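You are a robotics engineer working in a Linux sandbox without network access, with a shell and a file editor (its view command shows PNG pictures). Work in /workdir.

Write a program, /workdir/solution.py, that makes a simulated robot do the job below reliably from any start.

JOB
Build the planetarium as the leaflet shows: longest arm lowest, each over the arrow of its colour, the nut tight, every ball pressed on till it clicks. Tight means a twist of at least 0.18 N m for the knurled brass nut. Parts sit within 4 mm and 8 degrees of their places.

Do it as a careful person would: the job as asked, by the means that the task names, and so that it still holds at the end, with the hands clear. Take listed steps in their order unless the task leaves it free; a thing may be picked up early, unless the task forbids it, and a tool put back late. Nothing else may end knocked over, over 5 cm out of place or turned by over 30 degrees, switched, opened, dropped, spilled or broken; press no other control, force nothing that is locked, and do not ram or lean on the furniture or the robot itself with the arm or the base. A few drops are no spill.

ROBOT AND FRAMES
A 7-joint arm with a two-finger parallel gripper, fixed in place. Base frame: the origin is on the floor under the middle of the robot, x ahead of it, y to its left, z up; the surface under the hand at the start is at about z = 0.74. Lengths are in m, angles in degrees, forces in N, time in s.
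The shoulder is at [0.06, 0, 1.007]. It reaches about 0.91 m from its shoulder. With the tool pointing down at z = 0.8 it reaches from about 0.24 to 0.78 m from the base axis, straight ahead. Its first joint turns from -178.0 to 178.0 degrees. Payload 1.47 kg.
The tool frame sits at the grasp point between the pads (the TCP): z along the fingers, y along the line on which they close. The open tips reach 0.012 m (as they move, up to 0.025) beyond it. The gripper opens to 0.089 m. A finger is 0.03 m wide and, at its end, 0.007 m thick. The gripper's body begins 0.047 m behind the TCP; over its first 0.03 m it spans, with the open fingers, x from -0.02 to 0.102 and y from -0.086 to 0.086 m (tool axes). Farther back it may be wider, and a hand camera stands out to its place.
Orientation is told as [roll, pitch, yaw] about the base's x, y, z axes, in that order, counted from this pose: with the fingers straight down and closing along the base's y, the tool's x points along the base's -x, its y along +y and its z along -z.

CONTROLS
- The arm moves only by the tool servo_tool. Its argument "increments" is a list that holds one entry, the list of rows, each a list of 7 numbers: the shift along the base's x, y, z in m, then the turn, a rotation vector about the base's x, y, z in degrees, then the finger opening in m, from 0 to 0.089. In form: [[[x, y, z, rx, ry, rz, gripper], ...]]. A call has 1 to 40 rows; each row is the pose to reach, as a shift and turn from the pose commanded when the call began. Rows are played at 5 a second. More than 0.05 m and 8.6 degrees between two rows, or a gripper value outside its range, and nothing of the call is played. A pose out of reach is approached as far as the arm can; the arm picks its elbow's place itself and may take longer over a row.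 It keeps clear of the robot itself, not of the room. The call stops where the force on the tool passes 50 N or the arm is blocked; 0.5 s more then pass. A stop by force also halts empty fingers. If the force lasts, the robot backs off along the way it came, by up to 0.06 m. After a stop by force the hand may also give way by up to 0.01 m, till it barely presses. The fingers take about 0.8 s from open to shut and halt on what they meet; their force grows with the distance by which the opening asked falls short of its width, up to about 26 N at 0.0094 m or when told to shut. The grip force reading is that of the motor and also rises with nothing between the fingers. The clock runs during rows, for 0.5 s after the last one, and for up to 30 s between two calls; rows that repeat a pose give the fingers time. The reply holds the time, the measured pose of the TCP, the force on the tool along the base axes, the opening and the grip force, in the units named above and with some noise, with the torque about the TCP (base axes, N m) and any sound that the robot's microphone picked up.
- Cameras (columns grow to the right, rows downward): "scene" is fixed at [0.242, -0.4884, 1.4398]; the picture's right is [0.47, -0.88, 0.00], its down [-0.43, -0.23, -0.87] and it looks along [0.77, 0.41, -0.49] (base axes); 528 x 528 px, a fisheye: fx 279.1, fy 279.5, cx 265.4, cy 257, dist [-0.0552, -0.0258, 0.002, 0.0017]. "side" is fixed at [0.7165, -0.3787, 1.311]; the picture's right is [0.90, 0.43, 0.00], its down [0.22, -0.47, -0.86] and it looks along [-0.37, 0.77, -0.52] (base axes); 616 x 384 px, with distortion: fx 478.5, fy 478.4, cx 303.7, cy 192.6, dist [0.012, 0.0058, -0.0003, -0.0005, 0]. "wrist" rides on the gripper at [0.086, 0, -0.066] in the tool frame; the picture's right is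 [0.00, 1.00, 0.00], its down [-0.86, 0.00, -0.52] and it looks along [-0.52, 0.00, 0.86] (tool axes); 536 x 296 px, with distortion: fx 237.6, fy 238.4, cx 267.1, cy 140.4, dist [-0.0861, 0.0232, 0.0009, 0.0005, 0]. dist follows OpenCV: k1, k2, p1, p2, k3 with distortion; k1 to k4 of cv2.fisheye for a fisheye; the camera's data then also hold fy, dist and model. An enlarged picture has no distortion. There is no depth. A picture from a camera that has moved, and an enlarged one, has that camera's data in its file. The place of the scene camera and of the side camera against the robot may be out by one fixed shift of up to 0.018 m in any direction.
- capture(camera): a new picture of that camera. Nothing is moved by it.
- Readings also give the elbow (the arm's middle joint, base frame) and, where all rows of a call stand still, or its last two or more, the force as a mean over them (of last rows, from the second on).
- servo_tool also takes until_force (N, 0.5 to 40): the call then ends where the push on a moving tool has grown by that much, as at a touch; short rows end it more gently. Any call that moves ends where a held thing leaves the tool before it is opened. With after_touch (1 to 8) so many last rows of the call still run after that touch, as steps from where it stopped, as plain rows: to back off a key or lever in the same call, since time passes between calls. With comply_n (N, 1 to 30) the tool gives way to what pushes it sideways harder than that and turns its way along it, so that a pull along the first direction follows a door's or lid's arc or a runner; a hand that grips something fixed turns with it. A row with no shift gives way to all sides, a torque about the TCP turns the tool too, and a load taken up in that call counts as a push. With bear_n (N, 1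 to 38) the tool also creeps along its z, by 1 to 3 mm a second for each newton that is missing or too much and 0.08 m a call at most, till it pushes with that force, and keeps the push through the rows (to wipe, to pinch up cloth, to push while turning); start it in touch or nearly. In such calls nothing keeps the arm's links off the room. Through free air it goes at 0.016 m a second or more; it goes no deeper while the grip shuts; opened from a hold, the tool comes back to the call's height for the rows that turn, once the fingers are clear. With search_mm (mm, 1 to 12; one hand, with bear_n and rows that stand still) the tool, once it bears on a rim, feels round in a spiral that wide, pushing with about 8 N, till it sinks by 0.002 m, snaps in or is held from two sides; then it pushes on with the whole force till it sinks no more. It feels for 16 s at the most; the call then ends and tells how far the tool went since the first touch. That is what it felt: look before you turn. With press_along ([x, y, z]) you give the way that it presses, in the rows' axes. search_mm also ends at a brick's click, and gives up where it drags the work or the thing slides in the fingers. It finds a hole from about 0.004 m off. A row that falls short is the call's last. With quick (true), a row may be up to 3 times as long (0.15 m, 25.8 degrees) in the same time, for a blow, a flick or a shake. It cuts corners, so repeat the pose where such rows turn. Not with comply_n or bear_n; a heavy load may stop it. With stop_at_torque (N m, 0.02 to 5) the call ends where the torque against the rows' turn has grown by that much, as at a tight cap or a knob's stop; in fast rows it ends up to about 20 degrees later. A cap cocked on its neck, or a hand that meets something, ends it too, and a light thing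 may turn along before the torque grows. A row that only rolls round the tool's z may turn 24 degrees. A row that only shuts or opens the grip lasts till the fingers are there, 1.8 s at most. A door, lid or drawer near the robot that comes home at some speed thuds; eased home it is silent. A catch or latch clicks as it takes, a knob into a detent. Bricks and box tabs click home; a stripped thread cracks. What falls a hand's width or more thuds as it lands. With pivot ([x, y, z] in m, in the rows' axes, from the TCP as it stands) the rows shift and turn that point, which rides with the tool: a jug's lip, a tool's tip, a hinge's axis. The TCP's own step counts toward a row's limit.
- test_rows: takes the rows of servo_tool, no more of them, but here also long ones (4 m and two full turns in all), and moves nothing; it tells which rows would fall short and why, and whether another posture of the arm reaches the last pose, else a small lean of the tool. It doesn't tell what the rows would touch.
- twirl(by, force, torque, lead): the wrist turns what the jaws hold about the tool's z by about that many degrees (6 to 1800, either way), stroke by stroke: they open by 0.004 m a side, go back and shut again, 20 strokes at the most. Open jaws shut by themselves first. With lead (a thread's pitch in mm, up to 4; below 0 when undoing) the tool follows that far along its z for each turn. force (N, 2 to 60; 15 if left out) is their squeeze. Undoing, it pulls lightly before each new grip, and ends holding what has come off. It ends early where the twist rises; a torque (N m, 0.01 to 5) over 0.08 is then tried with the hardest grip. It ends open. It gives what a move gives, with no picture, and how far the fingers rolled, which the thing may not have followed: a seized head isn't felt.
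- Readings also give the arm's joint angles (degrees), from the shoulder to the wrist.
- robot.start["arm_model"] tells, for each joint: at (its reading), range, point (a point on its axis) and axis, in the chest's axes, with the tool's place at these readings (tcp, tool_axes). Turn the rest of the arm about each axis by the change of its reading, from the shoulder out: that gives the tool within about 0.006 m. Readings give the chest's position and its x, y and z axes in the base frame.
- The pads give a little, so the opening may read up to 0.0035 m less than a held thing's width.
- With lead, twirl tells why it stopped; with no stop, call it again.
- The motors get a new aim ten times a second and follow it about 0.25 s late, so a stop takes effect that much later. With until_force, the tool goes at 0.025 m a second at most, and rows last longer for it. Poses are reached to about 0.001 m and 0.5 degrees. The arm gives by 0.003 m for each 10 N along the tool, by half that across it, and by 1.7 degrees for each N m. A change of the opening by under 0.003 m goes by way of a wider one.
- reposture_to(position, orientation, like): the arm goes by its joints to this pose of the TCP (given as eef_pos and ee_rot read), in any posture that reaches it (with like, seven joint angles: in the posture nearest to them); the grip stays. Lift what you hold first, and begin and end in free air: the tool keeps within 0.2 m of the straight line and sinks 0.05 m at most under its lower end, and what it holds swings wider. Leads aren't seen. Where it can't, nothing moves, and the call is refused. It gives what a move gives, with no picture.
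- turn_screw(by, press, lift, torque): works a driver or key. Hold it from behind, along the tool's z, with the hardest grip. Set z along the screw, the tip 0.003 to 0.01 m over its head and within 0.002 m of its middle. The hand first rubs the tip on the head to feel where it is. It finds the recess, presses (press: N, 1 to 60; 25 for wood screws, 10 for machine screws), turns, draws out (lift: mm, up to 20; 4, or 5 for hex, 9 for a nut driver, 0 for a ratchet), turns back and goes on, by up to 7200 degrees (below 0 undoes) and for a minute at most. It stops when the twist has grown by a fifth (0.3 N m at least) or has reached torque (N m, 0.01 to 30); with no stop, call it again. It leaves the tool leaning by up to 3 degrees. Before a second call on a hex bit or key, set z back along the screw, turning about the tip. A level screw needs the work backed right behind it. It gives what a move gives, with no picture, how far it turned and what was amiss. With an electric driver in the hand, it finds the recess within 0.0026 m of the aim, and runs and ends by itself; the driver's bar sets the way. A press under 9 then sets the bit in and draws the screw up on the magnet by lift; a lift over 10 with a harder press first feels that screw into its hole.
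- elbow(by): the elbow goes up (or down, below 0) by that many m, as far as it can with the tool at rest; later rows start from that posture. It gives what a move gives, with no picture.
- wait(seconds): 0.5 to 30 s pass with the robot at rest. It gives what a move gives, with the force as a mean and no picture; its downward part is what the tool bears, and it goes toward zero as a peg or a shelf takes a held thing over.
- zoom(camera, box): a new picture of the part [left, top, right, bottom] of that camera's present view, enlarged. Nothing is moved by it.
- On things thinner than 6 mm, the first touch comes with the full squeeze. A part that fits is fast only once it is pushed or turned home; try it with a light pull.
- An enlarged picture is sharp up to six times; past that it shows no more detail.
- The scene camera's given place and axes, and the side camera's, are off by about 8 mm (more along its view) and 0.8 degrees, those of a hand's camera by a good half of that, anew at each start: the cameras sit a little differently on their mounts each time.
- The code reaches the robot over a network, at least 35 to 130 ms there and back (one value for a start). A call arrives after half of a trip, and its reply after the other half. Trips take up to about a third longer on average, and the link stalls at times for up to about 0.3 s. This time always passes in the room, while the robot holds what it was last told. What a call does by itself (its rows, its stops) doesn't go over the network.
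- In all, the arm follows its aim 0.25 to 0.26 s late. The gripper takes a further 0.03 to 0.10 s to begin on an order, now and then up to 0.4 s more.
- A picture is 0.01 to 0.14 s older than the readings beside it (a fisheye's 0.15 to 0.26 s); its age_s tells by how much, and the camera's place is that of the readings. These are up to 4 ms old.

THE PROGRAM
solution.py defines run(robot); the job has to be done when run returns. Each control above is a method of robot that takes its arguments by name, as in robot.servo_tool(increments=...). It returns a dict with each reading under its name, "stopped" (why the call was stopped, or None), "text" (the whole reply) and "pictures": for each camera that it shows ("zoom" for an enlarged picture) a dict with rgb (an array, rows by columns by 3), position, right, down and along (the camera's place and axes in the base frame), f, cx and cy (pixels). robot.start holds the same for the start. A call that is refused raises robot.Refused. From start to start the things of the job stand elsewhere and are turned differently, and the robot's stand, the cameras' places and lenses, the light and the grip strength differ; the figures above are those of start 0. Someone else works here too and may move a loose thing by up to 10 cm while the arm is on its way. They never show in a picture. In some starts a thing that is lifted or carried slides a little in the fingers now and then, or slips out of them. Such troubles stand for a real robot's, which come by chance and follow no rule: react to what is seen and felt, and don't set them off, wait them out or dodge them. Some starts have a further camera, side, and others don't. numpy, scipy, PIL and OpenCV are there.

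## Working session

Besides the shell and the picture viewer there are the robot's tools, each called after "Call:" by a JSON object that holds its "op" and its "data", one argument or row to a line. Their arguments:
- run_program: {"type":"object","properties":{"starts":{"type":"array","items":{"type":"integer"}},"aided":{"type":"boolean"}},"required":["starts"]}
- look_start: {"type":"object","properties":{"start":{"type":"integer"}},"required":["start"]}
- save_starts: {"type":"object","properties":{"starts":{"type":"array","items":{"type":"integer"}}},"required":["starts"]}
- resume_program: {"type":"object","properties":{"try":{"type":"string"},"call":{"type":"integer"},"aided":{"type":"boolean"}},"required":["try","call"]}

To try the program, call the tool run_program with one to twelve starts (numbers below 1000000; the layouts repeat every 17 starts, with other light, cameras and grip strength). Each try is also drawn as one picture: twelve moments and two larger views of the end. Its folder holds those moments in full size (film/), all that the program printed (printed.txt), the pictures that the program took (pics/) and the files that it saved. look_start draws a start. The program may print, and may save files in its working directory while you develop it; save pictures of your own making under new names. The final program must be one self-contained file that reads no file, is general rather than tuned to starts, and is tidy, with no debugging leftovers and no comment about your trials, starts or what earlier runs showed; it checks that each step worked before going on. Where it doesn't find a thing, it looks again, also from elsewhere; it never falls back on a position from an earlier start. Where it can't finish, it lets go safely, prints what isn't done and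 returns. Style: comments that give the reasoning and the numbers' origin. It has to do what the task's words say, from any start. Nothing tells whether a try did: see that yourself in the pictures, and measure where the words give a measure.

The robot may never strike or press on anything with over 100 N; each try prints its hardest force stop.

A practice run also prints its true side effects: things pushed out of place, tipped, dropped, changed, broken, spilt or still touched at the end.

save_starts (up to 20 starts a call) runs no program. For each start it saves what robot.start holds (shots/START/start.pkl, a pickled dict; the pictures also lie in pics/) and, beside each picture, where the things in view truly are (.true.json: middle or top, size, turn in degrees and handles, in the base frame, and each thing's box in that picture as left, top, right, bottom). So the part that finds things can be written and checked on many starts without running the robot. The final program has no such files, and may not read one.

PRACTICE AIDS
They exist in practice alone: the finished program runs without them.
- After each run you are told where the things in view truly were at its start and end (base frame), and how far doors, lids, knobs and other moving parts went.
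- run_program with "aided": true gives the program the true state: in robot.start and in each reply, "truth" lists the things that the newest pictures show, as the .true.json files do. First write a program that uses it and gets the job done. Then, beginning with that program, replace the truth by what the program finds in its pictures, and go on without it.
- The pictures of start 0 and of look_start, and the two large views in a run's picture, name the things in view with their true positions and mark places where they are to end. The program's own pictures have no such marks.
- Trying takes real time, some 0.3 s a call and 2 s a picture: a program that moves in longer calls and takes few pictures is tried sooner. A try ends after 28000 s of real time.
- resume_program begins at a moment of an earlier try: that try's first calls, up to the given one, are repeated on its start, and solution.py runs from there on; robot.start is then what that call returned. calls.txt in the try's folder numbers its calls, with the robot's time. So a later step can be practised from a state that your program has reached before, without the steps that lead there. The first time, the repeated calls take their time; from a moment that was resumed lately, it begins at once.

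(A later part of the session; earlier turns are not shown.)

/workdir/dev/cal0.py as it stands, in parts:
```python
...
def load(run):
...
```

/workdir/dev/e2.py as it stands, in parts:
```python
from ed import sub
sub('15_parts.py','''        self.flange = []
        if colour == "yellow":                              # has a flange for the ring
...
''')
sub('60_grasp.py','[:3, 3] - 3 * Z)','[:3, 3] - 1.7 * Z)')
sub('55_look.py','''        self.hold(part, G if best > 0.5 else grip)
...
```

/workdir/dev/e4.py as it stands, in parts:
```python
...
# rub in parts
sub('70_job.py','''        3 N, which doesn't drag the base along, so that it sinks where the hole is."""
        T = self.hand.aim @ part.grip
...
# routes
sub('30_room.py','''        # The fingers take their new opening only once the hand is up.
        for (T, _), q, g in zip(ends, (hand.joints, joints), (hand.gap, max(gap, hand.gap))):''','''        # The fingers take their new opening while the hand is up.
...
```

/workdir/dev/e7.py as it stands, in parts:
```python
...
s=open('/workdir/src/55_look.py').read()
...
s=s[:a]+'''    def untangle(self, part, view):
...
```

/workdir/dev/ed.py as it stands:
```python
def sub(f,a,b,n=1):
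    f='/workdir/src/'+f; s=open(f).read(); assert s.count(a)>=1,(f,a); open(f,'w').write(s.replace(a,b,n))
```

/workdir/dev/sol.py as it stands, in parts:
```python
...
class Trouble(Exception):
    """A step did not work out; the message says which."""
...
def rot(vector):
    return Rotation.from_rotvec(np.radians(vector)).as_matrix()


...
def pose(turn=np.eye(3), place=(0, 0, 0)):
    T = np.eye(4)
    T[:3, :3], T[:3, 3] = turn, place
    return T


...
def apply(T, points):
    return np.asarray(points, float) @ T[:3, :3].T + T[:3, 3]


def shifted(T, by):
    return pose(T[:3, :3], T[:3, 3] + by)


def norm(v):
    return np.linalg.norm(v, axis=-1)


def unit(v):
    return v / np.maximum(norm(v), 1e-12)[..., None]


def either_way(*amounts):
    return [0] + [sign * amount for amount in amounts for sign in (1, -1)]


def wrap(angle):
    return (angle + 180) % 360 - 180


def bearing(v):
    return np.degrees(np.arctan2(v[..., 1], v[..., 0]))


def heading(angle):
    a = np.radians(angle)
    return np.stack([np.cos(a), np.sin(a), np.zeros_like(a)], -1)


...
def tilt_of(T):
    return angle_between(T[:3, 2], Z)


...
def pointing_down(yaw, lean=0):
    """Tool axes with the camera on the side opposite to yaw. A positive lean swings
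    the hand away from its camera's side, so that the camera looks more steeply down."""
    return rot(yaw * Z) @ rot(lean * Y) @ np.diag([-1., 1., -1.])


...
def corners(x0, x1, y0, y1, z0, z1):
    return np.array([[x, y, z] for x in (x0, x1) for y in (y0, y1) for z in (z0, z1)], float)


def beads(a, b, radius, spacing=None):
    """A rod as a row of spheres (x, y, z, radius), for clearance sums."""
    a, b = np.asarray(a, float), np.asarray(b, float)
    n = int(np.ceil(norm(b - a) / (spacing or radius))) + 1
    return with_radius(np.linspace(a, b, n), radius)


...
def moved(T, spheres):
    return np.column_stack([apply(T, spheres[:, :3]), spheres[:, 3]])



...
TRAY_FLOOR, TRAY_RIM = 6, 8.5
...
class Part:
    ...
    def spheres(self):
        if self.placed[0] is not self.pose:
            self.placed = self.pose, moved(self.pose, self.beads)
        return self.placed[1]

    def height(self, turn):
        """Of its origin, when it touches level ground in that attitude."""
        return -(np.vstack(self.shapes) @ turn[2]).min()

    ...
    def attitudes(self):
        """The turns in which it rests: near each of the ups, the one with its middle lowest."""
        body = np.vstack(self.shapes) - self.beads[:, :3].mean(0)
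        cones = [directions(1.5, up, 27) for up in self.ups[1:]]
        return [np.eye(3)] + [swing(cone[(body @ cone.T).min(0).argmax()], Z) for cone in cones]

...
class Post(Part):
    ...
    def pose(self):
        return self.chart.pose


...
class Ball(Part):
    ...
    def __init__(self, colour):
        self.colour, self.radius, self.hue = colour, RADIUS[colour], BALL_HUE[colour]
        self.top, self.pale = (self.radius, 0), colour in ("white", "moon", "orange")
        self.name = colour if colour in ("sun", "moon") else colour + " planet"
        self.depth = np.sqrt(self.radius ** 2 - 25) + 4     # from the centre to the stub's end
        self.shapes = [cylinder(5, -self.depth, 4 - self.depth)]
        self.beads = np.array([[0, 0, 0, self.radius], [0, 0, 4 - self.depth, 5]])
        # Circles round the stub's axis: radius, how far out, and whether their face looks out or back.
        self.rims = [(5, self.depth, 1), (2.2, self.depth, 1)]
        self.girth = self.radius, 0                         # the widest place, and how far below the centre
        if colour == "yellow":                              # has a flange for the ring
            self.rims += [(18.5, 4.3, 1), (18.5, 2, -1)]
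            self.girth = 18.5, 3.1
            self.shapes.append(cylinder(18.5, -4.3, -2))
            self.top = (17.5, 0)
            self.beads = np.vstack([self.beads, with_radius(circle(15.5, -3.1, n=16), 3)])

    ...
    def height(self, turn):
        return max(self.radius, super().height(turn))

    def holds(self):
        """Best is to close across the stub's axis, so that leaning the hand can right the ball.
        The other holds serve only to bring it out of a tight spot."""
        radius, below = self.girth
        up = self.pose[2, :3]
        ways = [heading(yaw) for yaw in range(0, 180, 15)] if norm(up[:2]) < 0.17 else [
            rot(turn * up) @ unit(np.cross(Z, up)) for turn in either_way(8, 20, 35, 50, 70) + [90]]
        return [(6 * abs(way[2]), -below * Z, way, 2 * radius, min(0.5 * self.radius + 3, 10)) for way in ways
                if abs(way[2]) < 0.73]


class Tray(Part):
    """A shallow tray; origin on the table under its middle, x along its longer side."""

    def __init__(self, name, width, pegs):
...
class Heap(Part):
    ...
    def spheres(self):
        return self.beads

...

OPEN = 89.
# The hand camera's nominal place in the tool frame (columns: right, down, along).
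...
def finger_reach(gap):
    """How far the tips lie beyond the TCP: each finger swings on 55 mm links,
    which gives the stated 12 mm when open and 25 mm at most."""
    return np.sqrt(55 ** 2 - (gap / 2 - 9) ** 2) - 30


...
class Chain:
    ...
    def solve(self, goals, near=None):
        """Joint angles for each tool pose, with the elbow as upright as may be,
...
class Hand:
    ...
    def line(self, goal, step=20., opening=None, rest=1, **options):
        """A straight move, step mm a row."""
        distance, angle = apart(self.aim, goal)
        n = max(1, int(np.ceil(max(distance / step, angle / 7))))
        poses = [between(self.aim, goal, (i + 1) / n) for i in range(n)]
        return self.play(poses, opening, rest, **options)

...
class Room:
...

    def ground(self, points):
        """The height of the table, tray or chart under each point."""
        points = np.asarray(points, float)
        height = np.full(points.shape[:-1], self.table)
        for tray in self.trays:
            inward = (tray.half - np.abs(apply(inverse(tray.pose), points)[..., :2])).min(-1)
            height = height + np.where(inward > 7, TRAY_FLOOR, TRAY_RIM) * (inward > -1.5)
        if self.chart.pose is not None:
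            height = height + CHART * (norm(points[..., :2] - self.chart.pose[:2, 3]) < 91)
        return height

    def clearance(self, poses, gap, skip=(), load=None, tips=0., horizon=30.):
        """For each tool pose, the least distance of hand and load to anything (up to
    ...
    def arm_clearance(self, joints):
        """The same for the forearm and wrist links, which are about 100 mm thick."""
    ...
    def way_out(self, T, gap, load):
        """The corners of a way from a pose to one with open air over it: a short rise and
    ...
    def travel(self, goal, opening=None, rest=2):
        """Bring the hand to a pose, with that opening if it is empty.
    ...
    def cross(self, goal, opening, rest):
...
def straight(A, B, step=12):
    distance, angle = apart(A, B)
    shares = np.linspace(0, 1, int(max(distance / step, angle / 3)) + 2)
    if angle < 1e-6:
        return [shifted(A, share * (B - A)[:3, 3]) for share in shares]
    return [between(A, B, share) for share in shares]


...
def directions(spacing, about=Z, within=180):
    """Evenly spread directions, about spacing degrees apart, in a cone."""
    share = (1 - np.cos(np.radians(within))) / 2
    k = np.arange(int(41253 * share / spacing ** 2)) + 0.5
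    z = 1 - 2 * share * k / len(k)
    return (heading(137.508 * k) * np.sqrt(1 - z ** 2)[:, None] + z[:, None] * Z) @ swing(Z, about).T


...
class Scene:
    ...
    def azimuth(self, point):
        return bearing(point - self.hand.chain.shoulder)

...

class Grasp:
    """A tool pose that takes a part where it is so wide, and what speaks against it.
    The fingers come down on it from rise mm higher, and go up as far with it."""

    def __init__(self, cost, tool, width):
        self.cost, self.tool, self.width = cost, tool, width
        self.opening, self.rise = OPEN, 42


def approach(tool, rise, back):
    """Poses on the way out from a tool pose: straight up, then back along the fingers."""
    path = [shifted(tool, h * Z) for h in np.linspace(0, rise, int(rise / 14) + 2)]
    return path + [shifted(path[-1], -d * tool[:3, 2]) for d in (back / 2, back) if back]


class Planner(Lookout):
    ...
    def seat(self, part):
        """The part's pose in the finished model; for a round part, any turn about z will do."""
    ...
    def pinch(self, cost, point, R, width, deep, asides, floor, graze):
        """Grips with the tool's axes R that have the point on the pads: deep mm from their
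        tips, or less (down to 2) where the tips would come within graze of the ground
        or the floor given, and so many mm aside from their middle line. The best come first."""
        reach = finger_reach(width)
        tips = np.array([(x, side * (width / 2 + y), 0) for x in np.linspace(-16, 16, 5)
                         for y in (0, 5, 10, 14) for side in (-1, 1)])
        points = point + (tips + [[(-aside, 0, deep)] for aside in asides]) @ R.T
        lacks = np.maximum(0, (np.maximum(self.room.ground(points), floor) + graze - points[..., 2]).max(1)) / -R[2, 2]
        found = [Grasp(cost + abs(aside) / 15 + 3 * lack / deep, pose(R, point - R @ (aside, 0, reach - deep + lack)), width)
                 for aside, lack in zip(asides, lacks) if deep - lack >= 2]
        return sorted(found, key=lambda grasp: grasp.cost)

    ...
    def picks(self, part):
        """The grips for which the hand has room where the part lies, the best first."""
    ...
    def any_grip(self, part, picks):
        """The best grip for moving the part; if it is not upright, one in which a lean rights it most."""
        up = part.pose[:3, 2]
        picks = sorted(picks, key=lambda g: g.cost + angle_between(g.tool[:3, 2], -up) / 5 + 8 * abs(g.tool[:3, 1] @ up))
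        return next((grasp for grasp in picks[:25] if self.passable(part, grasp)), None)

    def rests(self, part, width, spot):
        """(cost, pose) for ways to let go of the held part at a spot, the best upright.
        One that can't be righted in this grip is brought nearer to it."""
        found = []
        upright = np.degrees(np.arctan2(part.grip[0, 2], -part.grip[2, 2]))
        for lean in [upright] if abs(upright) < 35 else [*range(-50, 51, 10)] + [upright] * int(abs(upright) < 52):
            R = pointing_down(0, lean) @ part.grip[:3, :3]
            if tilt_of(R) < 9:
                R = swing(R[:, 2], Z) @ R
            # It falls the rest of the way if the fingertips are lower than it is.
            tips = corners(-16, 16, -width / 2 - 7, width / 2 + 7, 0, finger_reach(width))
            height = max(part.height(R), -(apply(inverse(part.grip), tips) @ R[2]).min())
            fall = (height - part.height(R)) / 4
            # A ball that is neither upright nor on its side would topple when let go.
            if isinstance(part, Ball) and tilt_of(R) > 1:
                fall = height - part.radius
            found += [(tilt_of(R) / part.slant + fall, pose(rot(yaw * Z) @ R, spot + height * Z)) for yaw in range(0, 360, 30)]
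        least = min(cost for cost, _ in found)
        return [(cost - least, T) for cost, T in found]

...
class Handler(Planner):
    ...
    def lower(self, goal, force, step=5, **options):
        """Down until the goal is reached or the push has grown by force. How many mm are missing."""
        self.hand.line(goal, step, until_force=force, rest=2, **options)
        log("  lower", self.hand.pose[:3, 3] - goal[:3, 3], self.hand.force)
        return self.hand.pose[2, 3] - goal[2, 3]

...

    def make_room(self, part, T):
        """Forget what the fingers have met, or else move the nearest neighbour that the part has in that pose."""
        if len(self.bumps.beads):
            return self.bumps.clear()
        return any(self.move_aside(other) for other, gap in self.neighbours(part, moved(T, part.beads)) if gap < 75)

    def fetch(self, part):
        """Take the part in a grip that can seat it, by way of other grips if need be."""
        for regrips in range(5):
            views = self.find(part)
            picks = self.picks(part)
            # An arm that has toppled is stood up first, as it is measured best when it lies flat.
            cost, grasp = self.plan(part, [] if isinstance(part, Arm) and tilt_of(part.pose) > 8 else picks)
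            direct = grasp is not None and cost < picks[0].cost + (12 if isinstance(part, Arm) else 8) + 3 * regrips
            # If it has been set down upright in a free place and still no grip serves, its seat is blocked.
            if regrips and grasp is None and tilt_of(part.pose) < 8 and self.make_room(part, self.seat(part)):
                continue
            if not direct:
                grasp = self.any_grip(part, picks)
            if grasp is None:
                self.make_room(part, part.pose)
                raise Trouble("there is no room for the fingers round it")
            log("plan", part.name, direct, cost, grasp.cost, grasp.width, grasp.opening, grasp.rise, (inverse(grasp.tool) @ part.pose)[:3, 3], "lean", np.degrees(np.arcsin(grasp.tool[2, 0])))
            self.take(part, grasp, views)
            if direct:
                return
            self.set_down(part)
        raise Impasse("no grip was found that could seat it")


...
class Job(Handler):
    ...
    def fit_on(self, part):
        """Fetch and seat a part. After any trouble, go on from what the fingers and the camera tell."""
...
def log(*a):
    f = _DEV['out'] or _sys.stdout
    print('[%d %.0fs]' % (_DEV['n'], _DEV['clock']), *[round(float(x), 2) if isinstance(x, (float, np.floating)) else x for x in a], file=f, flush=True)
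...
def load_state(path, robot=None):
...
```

View /workdir/v/a.png

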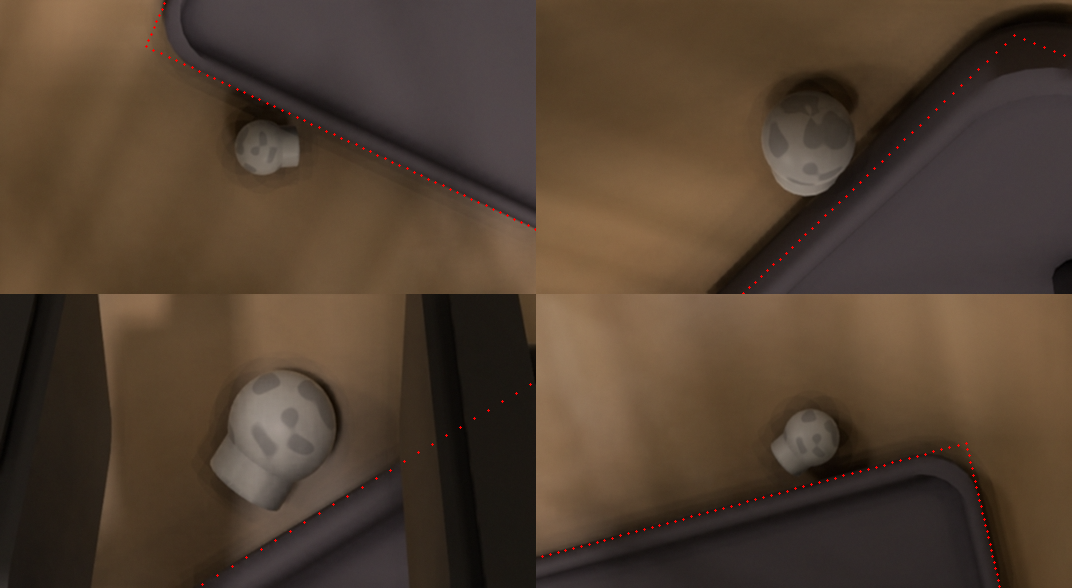

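```bash
cd /workdir/dev; cat > e1.py <<'EOF'
from ed import sub
sub('30_room.py','''    def ground(self, points):
        """The height of the table, tray or chart under each point."""
''','''    def ground(self, points, margin=0.):
        """The height of the table, tray or chart under each point, or within a margin of it."""
''')
sub('30_room.py','''np.where(inward > 7, TRAY_FLOOR, TRAY_RIM) * (inward > -1.5)''','''np.where(inward > 7 + margin, TRAY_FLOOR, TRAY_RIM) * (inward > -1.5 - margin)''')
sub('30_room.py','''self.chart.pose[:2, 3]) < 91)''','''self.chart.pose[:2, 3]) < 91 + margin)''')
sub('60_grasp.py','''        tips = np.array([(x, side * (width / 2 + y), 0) for x in np.linspace(-16, 16, 5)
                         for y in (0, 5, 10, 14) for side in (-1, 1)])
        points = point + (tips + [[(-aside, 0, deep)] for aside in asides]) @ R.T
        lacks = np.maximum(0, (np.maximum(self.room.ground(points), floor) + graze - points[..., 2]).max(1)) / -R[2, 2]
''','''        outline = [(x, 0) for x in np.linspace(-16, 16, 5)] + list(product((-16, 16), (-5, -10)))
        tips = np.array([(x, side * (width / 2 + y), z) for x, z in outline for y in (0, 5, 10, 14) for side in (-1, 1)])
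        points = point + (tips + [[(-aside, 0, deep)] for aside in asides]) @ R.T
        # On its way down the hand strays by some 2 mm.
        lacks = np.maximum(0, (np.maximum(self.room.ground(points, 2), floor) + graze - points[..., 2]).max(1)) / -R[2, 2]
''')
sub('15_parts.py','''        ways = [heading(yaw) for yaw in range(0, 180, 15)] if norm(up[:2]) < 0.17 else [
            rot(turn * up) @ unit(np.cross(Z, up)) for turn in either_way(8, 20, 35, 50, 70) + [90]]
        return [(6 * abs(way[2]), -below * Z, way, 2 * radius, min(0.5 * self.radius + 3, 10)) for way in ways
                if abs(way[2]) < 0.73]
''','''        ways = [heading(yaw) for yaw in range(0, 180, 15)] if norm(up[:2]) < 0.17 else [
            rot(turn * up) @ unit(np.cross(Z, up)) for turn in either_way(8, 20, 35, 50, 70) + [90]]
        holds = []
        for way in ways:
            ahead, behind = (max(self.radius, (np.vstack(self.shapes) @ side).max()) for side in (way, -way))
            point = -self.waist * (Z - way[2] * way) + (ahead - behind) / 2 * way
            holds.append((6 * abs(way[2]), point, way, round(ahead + behind), min(0.5 * self.radius + 3, 10)))
        return holds
''')
sub('15_parts.py','''        radius, below = self.girth
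''','')
sub('15_parts.py','''        self.girth = self.radius, 0                         # the widest place, and how far below the centre
''','''        self.waist = 0                                      # how far below the centre it is widest
''')
sub('15_parts.py','''            self.girth = 18.5, 3.1
''','''            self.waist = 3.1
''')
sub('60_grasp.py','''    def rests(self, part, width, spot):
''','''    def shoves(self, part):
        """Ways to push a part towards a freer place with the back of a shut finger, the best first:
        the tool's pose over the start, at the start and at the end."""
        room, others, found = self.room, self.room.spheres([part.name]), []
        ends = [(part.top[1] / 2 * Z, part.top[0])] + [((part.length, 0, 4), 7)] * isinstance(part, Arm)
        for (end, radius), yaw in product(ends, range(0, 360, 20)):
            point, way = apply(part.pose, end), heading(yaw)
            track, goal = point + np.arange(0, SHOVE + 1, 5)[:, None] * way, point + SHOVE * way
            gaps = (norm(track[:, None] - others[:, :3]) - others[:, 3]).min(1)
            out, off = (norm((goal - place)[:2]) for place in (self.hand.chain.shoulder, self.chart.pose[:3, 3]))
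            wide = norm(self.spots[:, :2] - track[[0, -1], None, :2]).min(1)
            # It goes neither into anything, nor up a step, nor away from the known table.
            if (gaps.min() < min(gaps[0], radius) - 1 or room.ground(track + radius * way).max() > room.ground(point)
                    or wide[1] > max(wide[0], 60) and off > 220):
                continue
            cost = (max(0, 220 - off) + max(0, 60 - gaps[-1]) + max(0, out - 650)) / 10
            cost += 3 * (room.ground(goal, radius + 15) > room.ground(goal) + 3)
            for side, lean in product((90, -90), either_way(20, 35, 50)):
                found += [(grasp, way) for grasp in self.pinch(cost + abs(lean) / 60, point - (radius + 14) * way,
                                                               pointing_down(yaw + side, lean), 1, 10, either_way(7, 14), 0, 1)]
        found.sort(key=lambda entry: entry[0].cost)
        for grasp, way in found:
            start, end = grasp.tool, shifted(grasp.tool, (SHOVE + 6) * way)
            if (room.clearance(start, 1, tips=12, horizon=3)[0] > 1.5
                    and room.clearance(straight(start, end, 6), 1, [part.name], tips=12, horizon=3).min() > 1.5):
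                high = room.clearance(approach(start, 42, 0), 1, tips=12, horizon=3).min() > 1.5
                over = shifted(start, (42 if high else 4) * Z)
                joints, ok = self.hand.chain.solve([over, start, end])
                if ok.all() and room.arm_clearance(joints).min() > 10 and room.way_out(over, 1, None) is not None:
                    yield over, start, end

    def rests(self, part, width, spot):
''')
sub('60_grasp.py','''class Grasp:
''','''SHOVE = 40      # how far a part is pushed out of a tight spot: a little over a finger's width


class Grasp:
''')
sub('70_job.py','''    def make_room(self, part, T):
''','''    def nudge(self, part):
        """Push a part that can't be gripped where it lies, with 4 N at most; False if there is no way to."""
        hand, on_peg = self.hand, isinstance(part, Ball) and tilt_of(part.pose) < 1 and part.pose[2, 3] > self.room.table + part.depth + 3
        for over, start, end in islice(self.shoves(part), 0 if on_peg else 3):
            if self.room.travel(over, 1):
                if self.lower(start, 4) < 3:
                    hand.line(shifted(hand.aim, (end - start)[:3, 3]), 4, until_force=4)
                    log("nudged", part.name, (hand.pose - start)[:3, 3], hand.force, "lean", np.degrees(np.arcsin(start[2, 0])))
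                    part.pose = shifted(part.pose, (hand.pose - start)[:3, 3] * (1, 1, 0))
                    hand.line(shifted(start, 2 * Z), 8)
                hand.line(over, 12)
                part.tumbled, part.merit, part.misses = True, 0., ()
                return True
        return False

    def make_room(self, part, T):
''')
sub('70_job.py','''            if grasp is None:
                self.make_room(part, part.pose)
                raise Trouble("there is no room for the fingers round it")
''','''            if (grasp is None or len(part.misses) > 2) and self.nudge(part):
                raise Trouble("it had to be pushed out of a tight spot")
            if grasp is None:
                self.make_room(part, part.pose)
                raise Trouble("there is no room for the fingers round it")
''')
EOF
python3 e1.py; grep -n "girth" ../src/*.py; cd ..; python3 build.py offline; cd dev
cat > t28.py <<'EOF'
"""coverage for parts in awkward places, with shoves"""
from sol import *
import sol,sys,glob,collections,pickle,time
from multiprocessing import Pool
sol.log=lambda *a:None
def place(job,p,R,m):
    T=pose(R,m-R@p.beads[:,:3].mean(0))
    P=apply(T,np.vstack(list(p.shapes)+([directions(20)*p.radius] if isinstance(p,Ball) else [])))
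    g=job.room.ground(P,-1)
    if g.min()!=g.max(): return None
    T[2,3]=g.max()+p.height(R); S=moved(T,p.beads); O=job.room.spheres([p.name])
    return T if (norm(S[:,None,:3]-O[:,:3])-O[:,3]-S[:,3:]).min()>-1.5 else None
def one(f):
    job=load_state(f); rng=np.random.default_rng(int(f.split('start')[1].split('/')[0])); out=[]
    for p in job.parts:
        if p.pose is not None:
          A=p.attitudes() if not isinstance(p,Ball) else [rot(a*X) for a in (60,80,100)]
          for kind in ('model','rim'):
            for _ in range(200):
                R=rot(rng.uniform(0,360)*Z)@A[rng.integers(len(A))]
                if kind=='model': m=job.chart.pose[:3,3]+170*rng.uniform(0.04,1)**.5*heading(rng.uniform(0,360))
                else:
                    t=job.room.trays[rng.integers(2)]; s=rng.uniform(-1,1,2); k=rng.integers(2); s[k]=np.sign(s[k]); q=s*t.half; q[k]+=s[k]*(p.top[0]+rng.uniform(0,6)); m=apply(t.pose,(*q,0))
                T=place(job,p,R,m)
                if T is not None: break
            if T is None: continue
            p.pose=T0=T; p.oriented=True; why='STUCK'; dt=0
            for n in range(5):
                if job.any_grip(p,job.picks(p)) is not None: why='ok%d'%n; break
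                t=time.time(); s=next(job.shoves(p),None); dt=max(dt,time.time()-t)
                if s is None: why='STUCK%d'%n; break
                p.pose=shifted(p.pose,(s[2]-s[1])[:3,3]*0.87); p.pose[2,3]=job.room.ground(p.spheres()[:,:3].mean(0))+p.height(R)
            out.append((f,p.name,T0,why,kind,norm((m-job.chart.pose[:3,3])[:2]),dt,wrap(bearing(m-job.chart.pose[:3,3])-job.azimuth(m))))
        p.pose=job.seat(p); p.seated=True
    return out
if __name__=='__main__':
    F={}
    for f in sorted(glob.glob('/workdir/runs/02[689]_*/state_*_cleared.pkl')): F[int(f.split('start')[1].split('/')[0])%17]=f
    R=sum(Pool(2).map(one,list(F.values())[:int(sys.argv[1])],1),[])
    pickle.dump(R,open('/tmp/t28.pkl','wb'))
    print(sorted(collections.Counter((r[4],r[3]) for r in R).items()),max(r[6] for r in R))
    for f,n,T,why,kind,far,dt,b in R:
        if 'STUCK' in why: print(f.split('/')[3],n,why,kind,T[:3,3].round(),'tilt %.0f from post %.0f bearing %.0f'%(tilt_of(T),far,b))
EOF
time python3 t28.py 10
```

```text
[(('model', 'STUCK0'), 45), (('model', 'STUCK1'), 2), (('model', 'ok0'), 146), (('model', 'ok1'), 4), (('model', 'ok2'), 2), (('rim', 'STUCK0'), 5), (('rim', 'ok0'), 193), (('rim', 'ok1'), 1)] 0.9600322246551514
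029_start147 green planet STUCK0 model [ 503. -129.  769.] tilt 60 from post 41 bearing -116
029_start147 white planet STUCK0 model [ 586. -119.  769.] tilt 100 from post 61 bearing -9
029_start147 brown planet STUCK0 model [ 527. -168.  768.] tilt 60 from post 76 bearing -75
029_start147 moon STUCK0 rim [ 295. -525.  747.] tilt 80 from post 492 bearing -53
029_start147 ring STUCK0 rim [260. 110. 740.] tilt 0 from post 342 bearing 114
028_start148 orange arm STUCK0 model [511.  49. 758.] tilt 0 from post 40 bearing -112
028_start148 brown arm STUCK0 model [526.  42. 758.] tilt 0 from post 43 bearing 179
028_start148 green planet STUCK0 model [720. 167. 751.] tilt 100 from post 168 bearing 22
028_start148 white planet STUCK0 model [521.  28. 769.] tilt 80 from post 65 bearing -152
028_start148 brown planet STUCK0 model [540. -26. 748.] tilt 80 from post 100 bearing -109
028_start149 blue arm STUCK0 rim [697. 482. 740.] tilt 0 from post 440 bearing 41
028_start149 red arm STUCK0 model [650.  35. 755.] tilt 91 from post 114 bearing -117
028_start149 white arm STUCK1 model [685. 240. 756.] tilt 94 from post 133 bearing 37
028_start149 brown arm STUCK0 model [624.  95. 772.] tilt 89 from post 48 bearing -97
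028_start149 red planet STUCK0 model [746.  53. 749.] tilt 80 from post 135 bearing -42
028_start149 brown planet STUCK0 model [684.  73. 768.] tilt 60 from post 78 bearing -64
028_start149 moon STUCK0 model [750. 117. 747.] tilt 100 from post 107 bearing -20
028_start149 blue planet STUCK0 model [724.  63. 753.] tilt 60 from post 114 bearing -46
028_start149 yellow planet STUCK0 model [737. 210. 758.] tilt 100 from post 122 bearing 21
028_start149 ring STUCK0 model [482. 163. 740.] tilt 0 from post 163 bearing 150
028_start150 white arm STUCK0 rim [244. 406. 755.] tilt 93 from post 114 bearing 89
028_start150 brown arm STUCK0 model [243. 352. 755.] tilt 92 from post 100 bearing 89
028_start150 white planet STUCK0 model [219. 321. 751.] tilt 100 from post 110 bearing 122
028_start150 moon STUCK0 model [275. 418. 747.] tilt 100 from post 105 bearing 59
029_start151 green arm STUCK0 model [590. -60. 756.] tilt 94 from post 122 bearing -29
029_start151 white arm STUCK0 model [642. -62. 756.] tilt 94 from post 162 bearing -26
029_start151 brown planet STUCK0 model [435. -24. 748.] tilt 80 from post 112 bearing -140
029_start151 moon STUCK0 model [481.  74. 767.] tilt 60 from post 57 bearing 133
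029_start151 teal planet STUCK0 model [494. -27. 771.] tilt 100 from post 66 bearing -113
029_start151 orange planet STUCK0 model [654. -54. 759.] tilt 80 from post 148 bearing -31
029_start151 ring STUCK0 model [633. -48. 740.] tilt 0 from post 138 bearing -34
028_start152 brown arm STUCK0 model [653.   1. 754.] tilt 89 from post 117 bearing -1
028_start152 moon STUCK0 model [480. -52. 747.] tilt 80 from post 100 bearing -127
028_start152 yellow planet STUCK0 model [651. -27. 759.] tilt 60 from post 114 bearing -22
029_start153 red arm STUCK0 model [336. 479. 776.] tilt 153 from post 38 bearing 10
029_start153 white arm STUCK0 model [496. 478. 740.] tilt 0 from post 150 bearing -38
029_start153 nut STUCK0 model [422. 419. 773.] tilt 90 from post 49 bearing -78
029_start153 red planet STUCK0 model [488. 446. 751.] tilt 60 from post 120 bearing -43
029_start153 green planet STUCK0 model [506. 436. 751.] tilt 100 from post 130 bearing -47
029_start153 white planet STUCK0 model [322. 502. 769.] tilt 60 from post 79 bearing 64
029_start153 ring STUCK0 model [491. 514. 740.] tilt 0 from post 140 bearing -19
029_start154 ring STUCK0 model [360. 171. 740.] tilt 0 from post 127 bearing -142
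029_start155 nut STUCK0 model [ 707. -114.  740.] tilt 0 from post 128 bearing -44
029_start155 teal planet STUCK0 model [784. -37. 753.] tilt 80 from post 154 bearing -8
029_start155 yellow planet STUCK0 model [ 750. -103.  759.] tilt 60 from post 152 bearing -30
029_start155 ring STUCK0 model [674.  21. 758.] tilt 0 from post 53 bearing 36
029_start155 ring STUCK0 rim [618. 140. 740.] tilt 0 from post 151 bearing 81
029_start156 red planet STUCK1 model [ 606. -144.  768.] tilt 60 from post 72 bearing -42
029_start156 white planet STUCK0 model [ 455. -100.  751.] tilt 80 from post 112 bearing -159
029_start156 moon STUCK0 model [665. -68. 749.] tilt 60 from post 101 bearing 13
029_start156 teal planet STUCK0 model [550.  23. 753.] tilt 100 from post 106 bearing 92
029_start156 yellow planet STUCK0 model [607. -68. 776.] tilt 60 from post 45 bearing 20
real	4m12.613s
user	6m28.682s
sys	0m0.330s
```

```bash
cd /workdir/dev; cat > t29.py <<'EOF'
import re,glob,numpy as np
R=[];N=0
for f in sorted(glob.glob('/workdir/runs/02[1-9]_*/out.txt')):
    L=open(f).read().split('\n'); c=None; N+=1
    for i,l in enumerate(L):
        m=re.match(r'\[\d+ \d+s\] chart (0.[89]|1.0)\d* \[(.*?)\]',l)
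        if m: c=np.array(m[2].split(),float)
        m=re.match(r'\[(\d+) \d+s\] TROUBLE (.*?) (the hand did not|it did not come up|it slipped|it is not seen in)',l)
        if m:
            for k in L[i+1:]:
                if 'TROUBLE' in k and 'room' not in k: break
                u=re.match(r'\[\d+ \d+s\] confirm %s (0.[5-9]|1.0)\d* \[(.*?)\]'%m[2],k)
                if u:
                    p=np.array(u[2].split(),float); R.append((np.linalg.norm((p-c)[:2]),f.split('/')[3],m[2],m[3],p[2])); break
print(N,len(R))
for r in sorted(R): print('%.0f'%r[0],*r[1:])
EOF
python3 t29.py
```

```text
79 51
38 029_start151 blue arm the hand did not 772.94
44 023_start106 yellow arm the hand did not 773.24
131 022_start44 red planet the hand did not 749.89
131 022_start44 red planet the hand did not 749.66
131 022_start44 red planet the hand did not 749.78
131 022_start44 red planet the hand did not 749.82
131 022_start44 red planet the hand did not 749.8
131 022_start44 red planet the hand did not 749.92
131 022_start44 red planet the hand did not 749.81
131 022_start44 red planet the hand did not 749.85
137 029_start161 nut the hand did not 741.73
153 024_start117 teal arm the hand did not 752.61
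159 023_start104 orange arm the hand did not 753.99
173 029_start151 yellow arm it is not seen in 754.14
175 028_start151 yellow arm it is not seen in 754.25
175 023_start104 moon it did not come up 748.43
177 023_start100 yellow arm the hand did not 753.36
193 023_start111 moon it did not come up 748.49
205 023_start104 white planet the hand did not 753.6
211 023_start111 white arm it is not seen in 745.26
214 024_start103 nut the hand did not 747.75
218 023_start107 green arm it did not come up 739.3
227 029_start154 moon the hand did not 748.34
238 023_start106 sun the hand did not 770.26
238 026_start134 yellow arm the hand did not 761.65
247 023_start107 blue planet the hand did not 760.98
258 022_start36 orange planet the hand did not 764.46
259 023_start102 orange planet the hand did not 768.33
260 022_start49 moon it is not seen in 753.64
260 023_start107 red planet the hand did not 757.06
260 023_start107 white arm it is not seen in 748.48
263 029_start159 yellow arm the hand did not 739.95
264 028_start143 nut it did not come up 741.69
276 029_start161 nut it did not come up 747.16
282 023_start104 moon the hand did not 748.13
302 023_start102 nut the hand did not 741.82
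313 023_start111 blue arm it is not seen in 751.79
322 022_start81 teal arm the hand did not 745.26
322 022_start81 teal arm the hand did not 745.25
370 028_start146 blue arm the hand did not 759.3
371 029_start151 green arm the hand did not 756.1
380 022_start49 nut it did not come up 740.37
395 028_start142 orange planet it did not come up 761.69
406 029_start159 white arm it did not come up 746.04
411 028_start146 blue arm the hand did not 746.02
475 029_start162 green arm the hand did not 754.5
475 025_start129 nut it did not come up 741.84
491 028_start151 red arm the hand did not 753.27
497 023_start102 teal planet the hand did not 755.51
570 023_start106 brown planet the hand did not 749.76
635 022_start81 blue arm it is not seen in 739.8
```

```bash
cd /workdir/dev; cat > e1.py <<'EOF'
from ed import sub
s=open('../src/60_grasp.py').read()
a=s.index('    def shoves(self, part):'); b=s.index('    def rests(self, part, width, spot):')
s=s[:a]+'''    def stroke(self, part, point, radius, way, turns):
        """The best stroke of the shut fingers that pushes a part that way at a point, in one of the tool's
        turns: how far it pushes, and the tool's poses over the start, at the start and at the end."""
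        room, best, least = self.room, None, 12
        tips = corners(-16, 16, -7.5, 7.5, *[finger_reach(SHUT)] * 2)
        # The back of a finger pushes best. A face that leans over the part would wedge it.
        for R, aside in product(sorted(turns, key=lambda R: -abs(R[:, 1] @ way)), either_way(0.6 * radius)):
            toes = tips @ R.T
            toe = toes[toes[:, 2] < toes[:, 2].min() + 11].mean(0)
            place = point - toe - (radius + 4 + ((toes - toe) @ way).max()) * way + aside * np.cross(Z, way)
            track = place + np.arange(0, SHOVE + 5, 4)[:, None] * way
            low = max(room.ground(track[:, None] + toes, 2).max() + 1.5, point[2] - 10)
            track[:, 2] = low - toes[:, 2].min()
            path = [pose(R, place) for place in track]
            if (low > point[2] + 1 or R[:, 2] @ way < -0.3 or room.clearance(path[0], SHUT, tips=12, horizon=2)[0] < 1.5
                    or room.clearance(path[least // 4 + 1], SHUT, [part.name], tips=12, horizon=2)[0] < 1.5):
                continue
            count = np.cumprod(room.clearance(path, SHUT, [part.name], tips=12, horizon=2) > 1.5).sum()
            far = 4 * (count - 2)
            # The hand comes down to the start, or else in along its fingers.
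            for over in (shifted(path[0], by) for by in (42 * Z, -45 * R[:, 2], 4 * Z) if far >= least):
                joints, ok = self.hand.chain.solve([over, path[0], path[count - 1]])
                if (ok.all() and room.clearance(straight(path[0], over, 6), SHUT, tips=12, horizon=2).min() > 1.5
                        and room.arm_clearance(joints).min() > 10 and room.way_out(over, SHUT, None) is not None):
                    best, least = (far, over, path[0], path[count - 1]), far + 12
                    break
            if least > SHOVE:
                break
        return best

    def shove(self, part):
        """The poses of a stroke that pushes a part to where it can be gripped, or at least to a freer place. Or None."""
        room, T, others, options = self.room, part.pose, self.room.spheres([part.name]), []
        ends = [(part.top[1] / 2 * Z, part.top[0])] + [((part.length, 0, 4), 8)] * isinstance(part, Arm)
        for (end, radius), way in product(ends, heading(np.arange(0, 360, 20))):
            track = apply(T, end) + np.arange(0, SHOVE + 1, 4)[:, None] * way
            gaps = (norm(track[:, None] - others[:, :3]) - others[:, 3]).min(1)
            out, off = (norm((track - place)[:, :2]) for place in (self.hand.chain.shoulder, self.chart.pose[:3, 3]))
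            astray = norm(self.spots[:, :2] - track[:, None, :2]).min(1) * (off > 200)
            plight = np.maximum(0, 200 - off) + np.maximum(0, 60 - gaps) + np.maximum(0, out - 650)
            # It must go neither into anything, nor up a step, nor off the known table.
            if (gaps.min() > min(gaps[0], radius) - 1 and room.ground(track + radius * way).max() <= room.ground(track[0])
                    and astray[-1] <= max(astray[0], 60)):
                options.append((plight[-1] - plight[0], track[0], radius, way))
        slants = [(lean, 0) for lean in (0, 20, -20, 35, -35, 48, 60)] + list(product((0, 30), (22, -22, 42, -42)))
        turns = [pointing_down(yaw, lean) @ rot(roll * X) for lean, roll in slants for yaw in range(0, 360, 20)]
        turns = np.array(turns)[self.hand.chain.solve([pose(R, T[:3, 3] - 25 * R[:, 2]) for R in turns])[1]]
        found = []
        for change, point, radius, way in sorted(options, key=lambda option: option[0]):
            far, *poses = self.stroke(part, point, radius, way, turns) or [0]
            if far:
                part.pose = shifted(T, far * way + (room.ground(point + far * way) - room.ground(point)) * Z)
                freed = self.any_grip(part, self.picks(part)) is not None
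                part.pose = T
                if freed:
                    return poses
                found += [poses] * int(change < 0)
        return found[0] if found else None

'''+s[b:]
open('../src/60_grasp.py','w').write(s)
sub('20_robot.py','OPEN = 89.','OPEN, SHUT = 89., 1.')
EOF
python3 e1.py; cd ..; python3 build.py offline; cd dev
cat > t30.py <<'EOF'
"""stuck cases with the shove"""
from sol import *
import sol,sys,glob,collections,pickle,time
from multiprocessing import Pool
sol.log=lambda *a:None
def one(r):
    f,name,T,why,kind,far,dt,b=r
    job=load_state(f)
    for p in job.parts:
        if p.name==name: break
        p.pose=job.seat(p); p.seated=True
    p.pose=T; p.oriented=True; why='STUCK'; dt=0; s_=''
    for n in range(5):
        if job.any_grip(p,job.picks(p)) is not None: why='ok%d'%n; break
        t=time.time(); s=job.shove(p); dt=max(dt,time.time()-t)
        if s is None: why='STUCK%d'%n; break
        d=(s[2]-s[1])[:3,3]; s_+=' [%.0f lean %.0f roll %.0f side %.1f]'%(norm(d)-4,np.degrees(np.arcsin(s[1][2,0])),np.degrees(np.arcsin(s[1][2,1])),abs(s[1][:3,1]@unit(d)))
        p.pose=shifted(p.pose,d-4*unit(d)); p.pose[2,3]=job.room.ground(p.spheres()[:,:3].mean(0))+p.height(T[:3,:3]); p.placed=None,None
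    return why,'%s %s %s %s tilt %.0f post %.0f bearing %.0f %.0fs'%(f.split('/')[3],name,why,kind,tilt_of(T),far,b,dt)+s_
if __name__=='__main__':
    R=[r for r in pickle.load(open('/tmp/t28.pkl','rb')) if r[3]!='ok0']; C=collections.Counter()
    for w,s in Pool(2).imap(one,R): print(s,flush=True); C[w]+=1
    print(C)
EOF
time timeout 550 python3 t30.py
```

```text
029_start147 green planet STUCK0 model tilt 60 post 41 bearing -116 7s
029_start147 white planet STUCK1 model tilt 100 post 61 bearing -9 8s [16 lean 48 roll 0 side 0.0]
029_start147 brown planet STUCK2 model tilt 60 post 76 bearing -75 19s [24 lean 30 roll 35 side 0.6] [12 lean 30 roll 35 side 0.7]
029_start147 moon STUCK0 rim tilt 80 post 492 bearing -53 1s
029_start147 ring ok1 rim tilt 0 post 342 bearing 114 0s [40 lean 0 roll 0 side 1.0]
028_start148 orange arm ok1 model tilt 0 post 40 bearing -112 6s [40 lean 30 roll -35 side 0.7]
028_start148 brown arm ok1 model tilt 0 post 43 bearing 179 10s [32 lean 60 roll 0 side 0.3]
028_start148 green planet ok1 model tilt 100 post 168 bearing 22 1s [40 lean -20 roll 0 side 0.6]
028_start148 white planet ok1 model tilt 80 post 65 bearing -152 4s [24 lean 30 roll 35 side 0.6]
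028_start148 brown planet ok1 model tilt 80 post 100 bearing -109 2s [40 lean 30 roll -35 side 0.3]
028_start149 blue arm STUCK0 rim tilt 0 post 440 bearing 41 12s
028_start149 teal arm ok1 model tilt 91 post 116 bearing 100 1s [40 lean 60 roll 0 side 1.0]
028_start149 red arm ok1 model tilt 91 post 114 bearing -117 3s [24 lean 20 roll 0 side 0.3]
028_start149 white arm ok2 model tilt 94 post 133 bearing 37 7s [40 lean -20 roll 0 side 0.6] [40 lean 30 roll 19 side 0.9]
028_start149 brown arm ok2 model tilt 89 post 48 bearing -97 14s [12 lean 30 roll -35 side 0.7] [28 lean 0 roll -42 side 0.5]
028_start149 red planet STUCK0 model tilt 80 post 135 bearing -42 2s
028_start149 brown planet STUCK1 model tilt 60 post 78 bearing -64 14s [24 lean 30 roll -35 side 0.6]
028_start149 moon STUCK0 model tilt 100 post 107 bearing -20 1s
028_start149 blue planet STUCK0 model tilt 60 post 114 bearing -46 1s
028_start149 yellow planet STUCK0 model tilt 100 post 122 bearing 21 2s
028_start149 ring ok1 model tilt 0 post 163 bearing 150 0s [40 lean -35 roll 0 side 1.0]
028_start150 white arm ok2 rim tilt 93 post 114 bearing 89 1s [40 lean 60 roll 0 side 1.0] [40 lean 0 roll -42 side 0.6]
028_start150 brown arm ok3 model tilt 92 post 100 bearing 89 2s [16 lean 30 roll -35 side 0.2] [40 lean 30 roll -35 side 0.3] [40 lean 60 roll 0 side 1.0]
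028_start150 white planet STUCK2 model tilt 100 post 110 bearing 122 5s [36 lean 48 roll 0 side 1.0] [12 lean 60 roll 0 side 0.9]
028_start150 moon ok1 model tilt 100 post 105 bearing 59 1s [40 lean 30 roll -19 side 0.5]
029_start151 orange arm ok1 model tilt 92 post 136 bearing -20 1s [40 lean 0 roll 0 side 1.0]
029_start151 green arm ok1 model tilt 94 post 122 bearing -29 3s [12 lean 30 roll -19 side 0.5]
029_start151 white arm ok1 model tilt 94 post 162 bearing -26 2s [36 lean 0 roll -42 side 0.3]
029_start151 nut ok1 model tilt 136 post 169 bearing -44 0s [40 lean 60 roll 0 side 1.0]
029_start151 brown planet ok1 model tilt 80 post 112 bearing -140 2s [40 lean -35 roll 0 side 0.3]
029_start151 moon ok1 model tilt 60 post 57 bearing 133 5s [12 lean 60 roll 0 side 1.0]
029_start151 teal planet ok2 model tilt 100 post 66 bearing -113 16s [24 lean 30 roll -35 side 0.6] [28 lean 0 roll -42 side 0.6]
029_start151 orange planet ok1 model tilt 80 post 148 bearing -31 2s [40 lean 0 roll -22 side 0.3]
029_start151 ring ok2 model tilt 0 post 138 bearing -34 5s [28 lean 0 roll -42 side 0.6] [40 lean 30 roll -35 side 0.3]
028_start152 brown arm STUCK2 model tilt 89 post 117 bearing -1 9s [40 lean 0 roll -42 side 0.7] [36 lean 30 roll -35 side 0.1]
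028_start152 moon ok4 model tilt 80 post 100 bearing -127 10s [24 lean 30 roll 35 side 0.3] [40 lean 0 roll 42 side 0.0] [16 lean 30 roll -35 side 0.3] [40 lean 0 roll -42 side 0.3]
028_start152 yellow planet STUCK1 model tilt 60 post 114 bearing -22 5s [16 lean 0 roll -42 side 0.6]
029_start153 red arm ok1 model tilt 153 post 38 bearing 10 7s [12 lean 0 roll -22 side 0.8]
029_start153 white arm ok1 model tilt 0 post 150 bearing -38 2s [12 lean 20 roll 0 side 0.9]
029_start153 nut STUCK0 model tilt 90 post 49 bearing -78 5s
029_start153 red planet STUCK1 model tilt 60 post 120 bearing -43 4s [12 lean 30 roll -35 side 0.3]
029_start153 green planet ok2 model tilt 100 post 130 bearing -47 9s [40 lean 0 roll -42 side 0.0] [40 lean -35 roll 0 side 1.0]
029_start153 white planet STUCK model tilt 60 post 79 bearing 64 17s [16 lean 0 roll -22 side 0.6] [12 lean 30 roll -35 side 0.6] [20 lean 0 roll 42 side 0.3] [12 lean 30 roll 35 side 0.3] [32 lean -20 roll 0 side 0.9]
029_start153 moon ok1 rim tilt 100 post 453 bearing 50 0s [40 lean 0 roll 0 side 1.0]
029_start153 ring ok3 model tilt 0 post 140 bearing -19 7s [24 lean -35 roll 0 side 0.3] [40 lean 0 roll 0 side 0.0] [40 lean 30 roll 35 side 0.8]
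029_start154 ring ok2 model tilt 0 post 127 bearing -142 4s [40 lean -35 roll 0 side 1.0] [40 lean -35 roll 0 side 1.0]
029_start155 brown arm ok1 model tilt 89 post 147 bearing 67 1s [40 lean -20 roll 0 side 1.0]
029_start155 nut STUCK0 model tilt 0 post 128 bearing -44 4s
029_start155 teal planet ok1 model tilt 80 post 154 bearing -8 1s [16 lean 48 roll 0 side 0.3]
029_start155 yellow planet STUCK1 model tilt 60 post 152 bearing -30 9s [28 lean 30 roll -35 side 0.2]
029_start155 ring STUCK0 model tilt 0 post 53 bearing 36 8s
029_start155 ring ok2 rim tilt 0 post 151 bearing 81 1s [40 lean -35 roll 0 side 1.0] [40 lean 60 roll 0 side 1.0]
029_start156 orange arm ok2 model tilt 0 post 37 bearing -155 2s [40 lean -35 roll 0 side 1.0] [40 lean 0 roll 0 side 1.0]
029_start156 brown arm ok1 model tilt 170 post 130 bearing -180 2s [40 lean -35 roll 0 side 0.9]
029_start156 red planet ok1 model tilt 60 post 72 bearing -42 8s [40 lean 0 roll 42 side 0.3]
029_start156 white planet ok3 model tilt 80 post 112 bearing -159 8s [36 lean 0 roll -42 side 0.6] [12 lean 0 roll 22 side 0.6] [32 lean 30 roll 35 side 0.7]
029_start156 moon STUCK0 model tilt 60 post 101 bearing 13 0s
029_start156 teal planet ok1 model tilt 100 post 106 bearing 92 3s [32 lean 0 roll 42 side 0.3]
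029_start156 yellow planet STUCK1 model tilt 60 post 45 bearing 20 7s [40 lean 30 roll 35 side 0.3]
Counter({'ok1': 25, 'STUCK0': 11, 'ok2': 9, 'STUCK1': 6, 'STUCK2': 3, 'ok3': 3, 'ok4': 1, 'STUCK': 1})
real	5m17.593s
user	9m43.493s
sys	0m0.187s
```

```bash
cd /workdir/dev; cat > e1.py <<'EOF'
s=open('../src/70_job.py').read()
a=s.index('    def nudge(self, part):'); b=s.index('    def make_room(self, part, T):')
s=s[:a]+'''    def nudge(self, part):
        """Push a part out of a tight spot, with 4 N at most; False if there is no way to.
        A ball that stands upright in a tray may be on a peg, and is left alone."""
        hand, room = self.hand, self.room
        pegged = isinstance(part, Ball) and tilt_of(part.pose) < 1 and room.ground(part.pose[:3, 3]) == room.table + TRAY_FLOOR
        stroke = None if pegged else self.shove(part)
        if stroke is None or not room.travel(stroke[0], SHUT):
            return False
        over, start, end = stroke
        if self.lower(start, 4) < 3:
            hand.line(shifted(hand.aim, (end - start)[:3, 3]), 4, until_force=4)
            log("nudged", part.name, (hand.pose - start)[:3, 3], (end - start)[:3, 3], hand.force, "axis", start[:3, 2])
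            part.pose = shifted(part.pose, (hand.pose - start)[:3, 3] * (0.8, 0.8, 0))
            hand.line(shifted(start, Z), 8)
        hand.line(over, 10)
        part.tumbled, part.merit, part.misses = True, 0., ()
        return True

'''+s[b:]
open('../src/70_job.py','w').write(s)
EOF
python3 e1.py; cat ../build.py; grep -n "^33[2-6]\|^ *33[2-6]" ../runs/029_start161/calls.txt | cut -c1-150;  grep -n "^ *54[6-9]" ../runs/029_start154/calls.txt | cut -c1-150
```

```text
#!/usr/bin/env python3
"""build.py [final] [resume=state.pkl] [tail=file.py]"""
import glob,sys,ast,re
opt=dict((a.split('=')+[1])[:2] for a in sys.argv[1:])
src=''.join(open(f).read() for f in sorted(glob.glob('/workdir/src/*.py')))
if 'final' in opt:
    lines=src.split('\n'); drop=set()
    for n in ast.walk(ast.parse(src)):
        if isinstance(n,ast.Expr) and isinstance(n.value,ast.Call) and getattr(n.value.func,'id','') in('log','checkpoint','keep'):
            drop|=set(range(n.lineno-1,n.end_lineno))
    src='\n'.join(l for i,l in enumerate(lines) if i not in drop)
    src=re.sub(r'\n{4,}','\n\n\n',src).rstrip()+'\n'
else:
    r=sorted(glob.glob('/workdir/runs/'+opt['resume']))[0] if 'resume' in opt else None
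    src+='\nRESUME=%r\n'%r+'def resume(job): job.finish()\n'
    if 'tail' in opt: src+=open(opt['tail']).read()
    src+=open('/workdir/dev/harness.py').read()
    open('/workdir/dev/sol.py','w').write(src)
    if r: print(r)
compile(src,'solution.py','exec')
if 'offline' not in opt: open('/workdir/solution.py','w').write(src)
332:332 464.8 s servo_tool
333:333 467.5 s reposture_to
334:334 469.1 s wait
335:335 469.2 s test_rows
336:336 473.0 s servo_tool
546:546 886.7 s test_rows
547:547 888.6 s servo_tool
548:548 890.1 s wait
549:549 890.4 s test_rows
```

```bash
cd /workdir; cat > dev/tail.py <<'EOF'
def resume(job):
    for part in [p for p in job.parts if not p.seated][:2]: job.fit_on(part)
EOF
python3 build.py resume=029_start161/state_0334* tail=dev/tail.py
```

```text
/workdir/runs/029_start161/state_0334_trouble_nut.pkl
```

Call:
{"op": "resume_program", "data": {
  "try": "029_start161",
  "call": 334
}}

```text
start 161: the program ran to its end; ended at 1147 s after 266 calls; force stops 0; side effects: none; picture: runs/030_start161/film.png
truly, at the start (base frame, m): star chart base middle [0.364, 0.475, 0.809], turned -48.0 degrees; blue planet arm middle [0.155, 0.563, 0.799], turned 136.0 degrees; teal planet arm middle [0.23, 0.352, 0.787], turned 167.0 degrees; yellow planet arm middle [0.362, 0.653, 0.781], turned -44.0 degrees; flat planet ring middle [0.611, 0.179, 0.758], turned -45.0 degrees; orange planet arm middle [0.218, 0.597, 0.781], turned 136.0 degrees; red planet arm middle [0.231, 0.757, 0.769], turned -45.0 degrees; green planet arm middle [0.149, 0.737, 0.771], turned -44.0 degrees; white planet arm middle [0.029, 0.588, 0.763], turned 142.0 degrees; brown planet arm middle [0.032, 0.751, 0.751], turned 57.0 degrees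; blue planet middle [0.513, 0.365, 0.754], turned -25.0 degrees; teal planet middle [0.527, 0.333, 0.759], turned 131.0 degrees; yellow planet middle [0.61, 0.416, 0.757], turned -6.0 degrees; orange planet middle [0.588, 0.03, 0.76], turned 63.0 degrees; red planet middle [0.548, 0.083, 0.755], turned 169.0 degrees; green planet middle [0.651, 0.281, 0.758], turned -62.0 degrees
truly, at the end (base frame, m): star chart base middle [0.364, 0.475, 0.809], turned -48.0 degrees; blue planet arm middle [0.432, 0.471, 0.827], turned -3.0 degrees; teal planet arm middle [0.322, 0.52, 0.833], turned 133.0 degrees; yellow planet arm middle [0.361, 0.422, 0.839], turned -93.0 degrees; flat planet ring middle [0.611, 0.179, 0.758], turned -45.0 degrees; orange planet arm middle [0.397, 0.506, 0.845], turned 43.0 degrees; red planet arm middle [0.326, 0.477, 0.851], turned 177.0 degrees; green planet arm middle [0.392, 0.458, 0.859], turned -48.0 degrees; white planet arm middle [0.365, 0.498, 0.863], turned 87.0 degrees; brown planet arm middle [0.352, 0.464, 0.869], turned -138.0 degrees; blue planet middle [0.513, 0.365, 0.754], turned -25.0 degrees; teal planet middle [0.527, 0.333, 0.759], turned 131.0 degrees; yellow planet middle [0.61, 0.416, 0.757], turned -6.0 degrees; orange planet middle [0.588, 0.03, 0.76], turned 63.0 degrees; red planet middle [0.548, 0.083, 0.755], turned 169.0 degrees; green planet middle [0.651, 0.281, 0.758], turned -62.0 degrees
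nut: it had to be pushed out of a tight spot
nut: it had to be pushed out of a tight spot
nut: it had to be pushed out of a tight spot
nut: it had to be pushed out of a tight spot
nut: it had to be pushed out of a tight spot
nut: it had to be pushed out of a tight spot
nut: it had to be pushed out of a tight spot
nut: it had to be pushed out of a tight spot
nut: it had to be pushed out of a tight spot
nut: it had to be pushed out of a tight spot
nut: it had to be pushed out of a tight spot
nut: it had to be pushed out of a tight spot
nut: it had to be pushed out of a tight spot
nut: it had to be pushed out of a tight spot
nut: it had to be pushed out of a tight spot
Traceback (most recent call last):
  File "solution.py", line 2844, in run
    if RESUME: resume(load_state(RESUME, p))
               ~~~~~~^^^^^^^^^^^^^^^^^^^^^^^
  File "solution.py", line 2748, in resume
    for part in [p for p in job.parts if not p.seated][:2]: job.fit_on(part)
                                                            ~~~~~~~~~~^^^^^^
  File "solution.py", line 2699, in fit_on
    raise Trouble(f"the {part.name} could not be fitted")
<run_path>.Trouble: the nut could not be fitted
```

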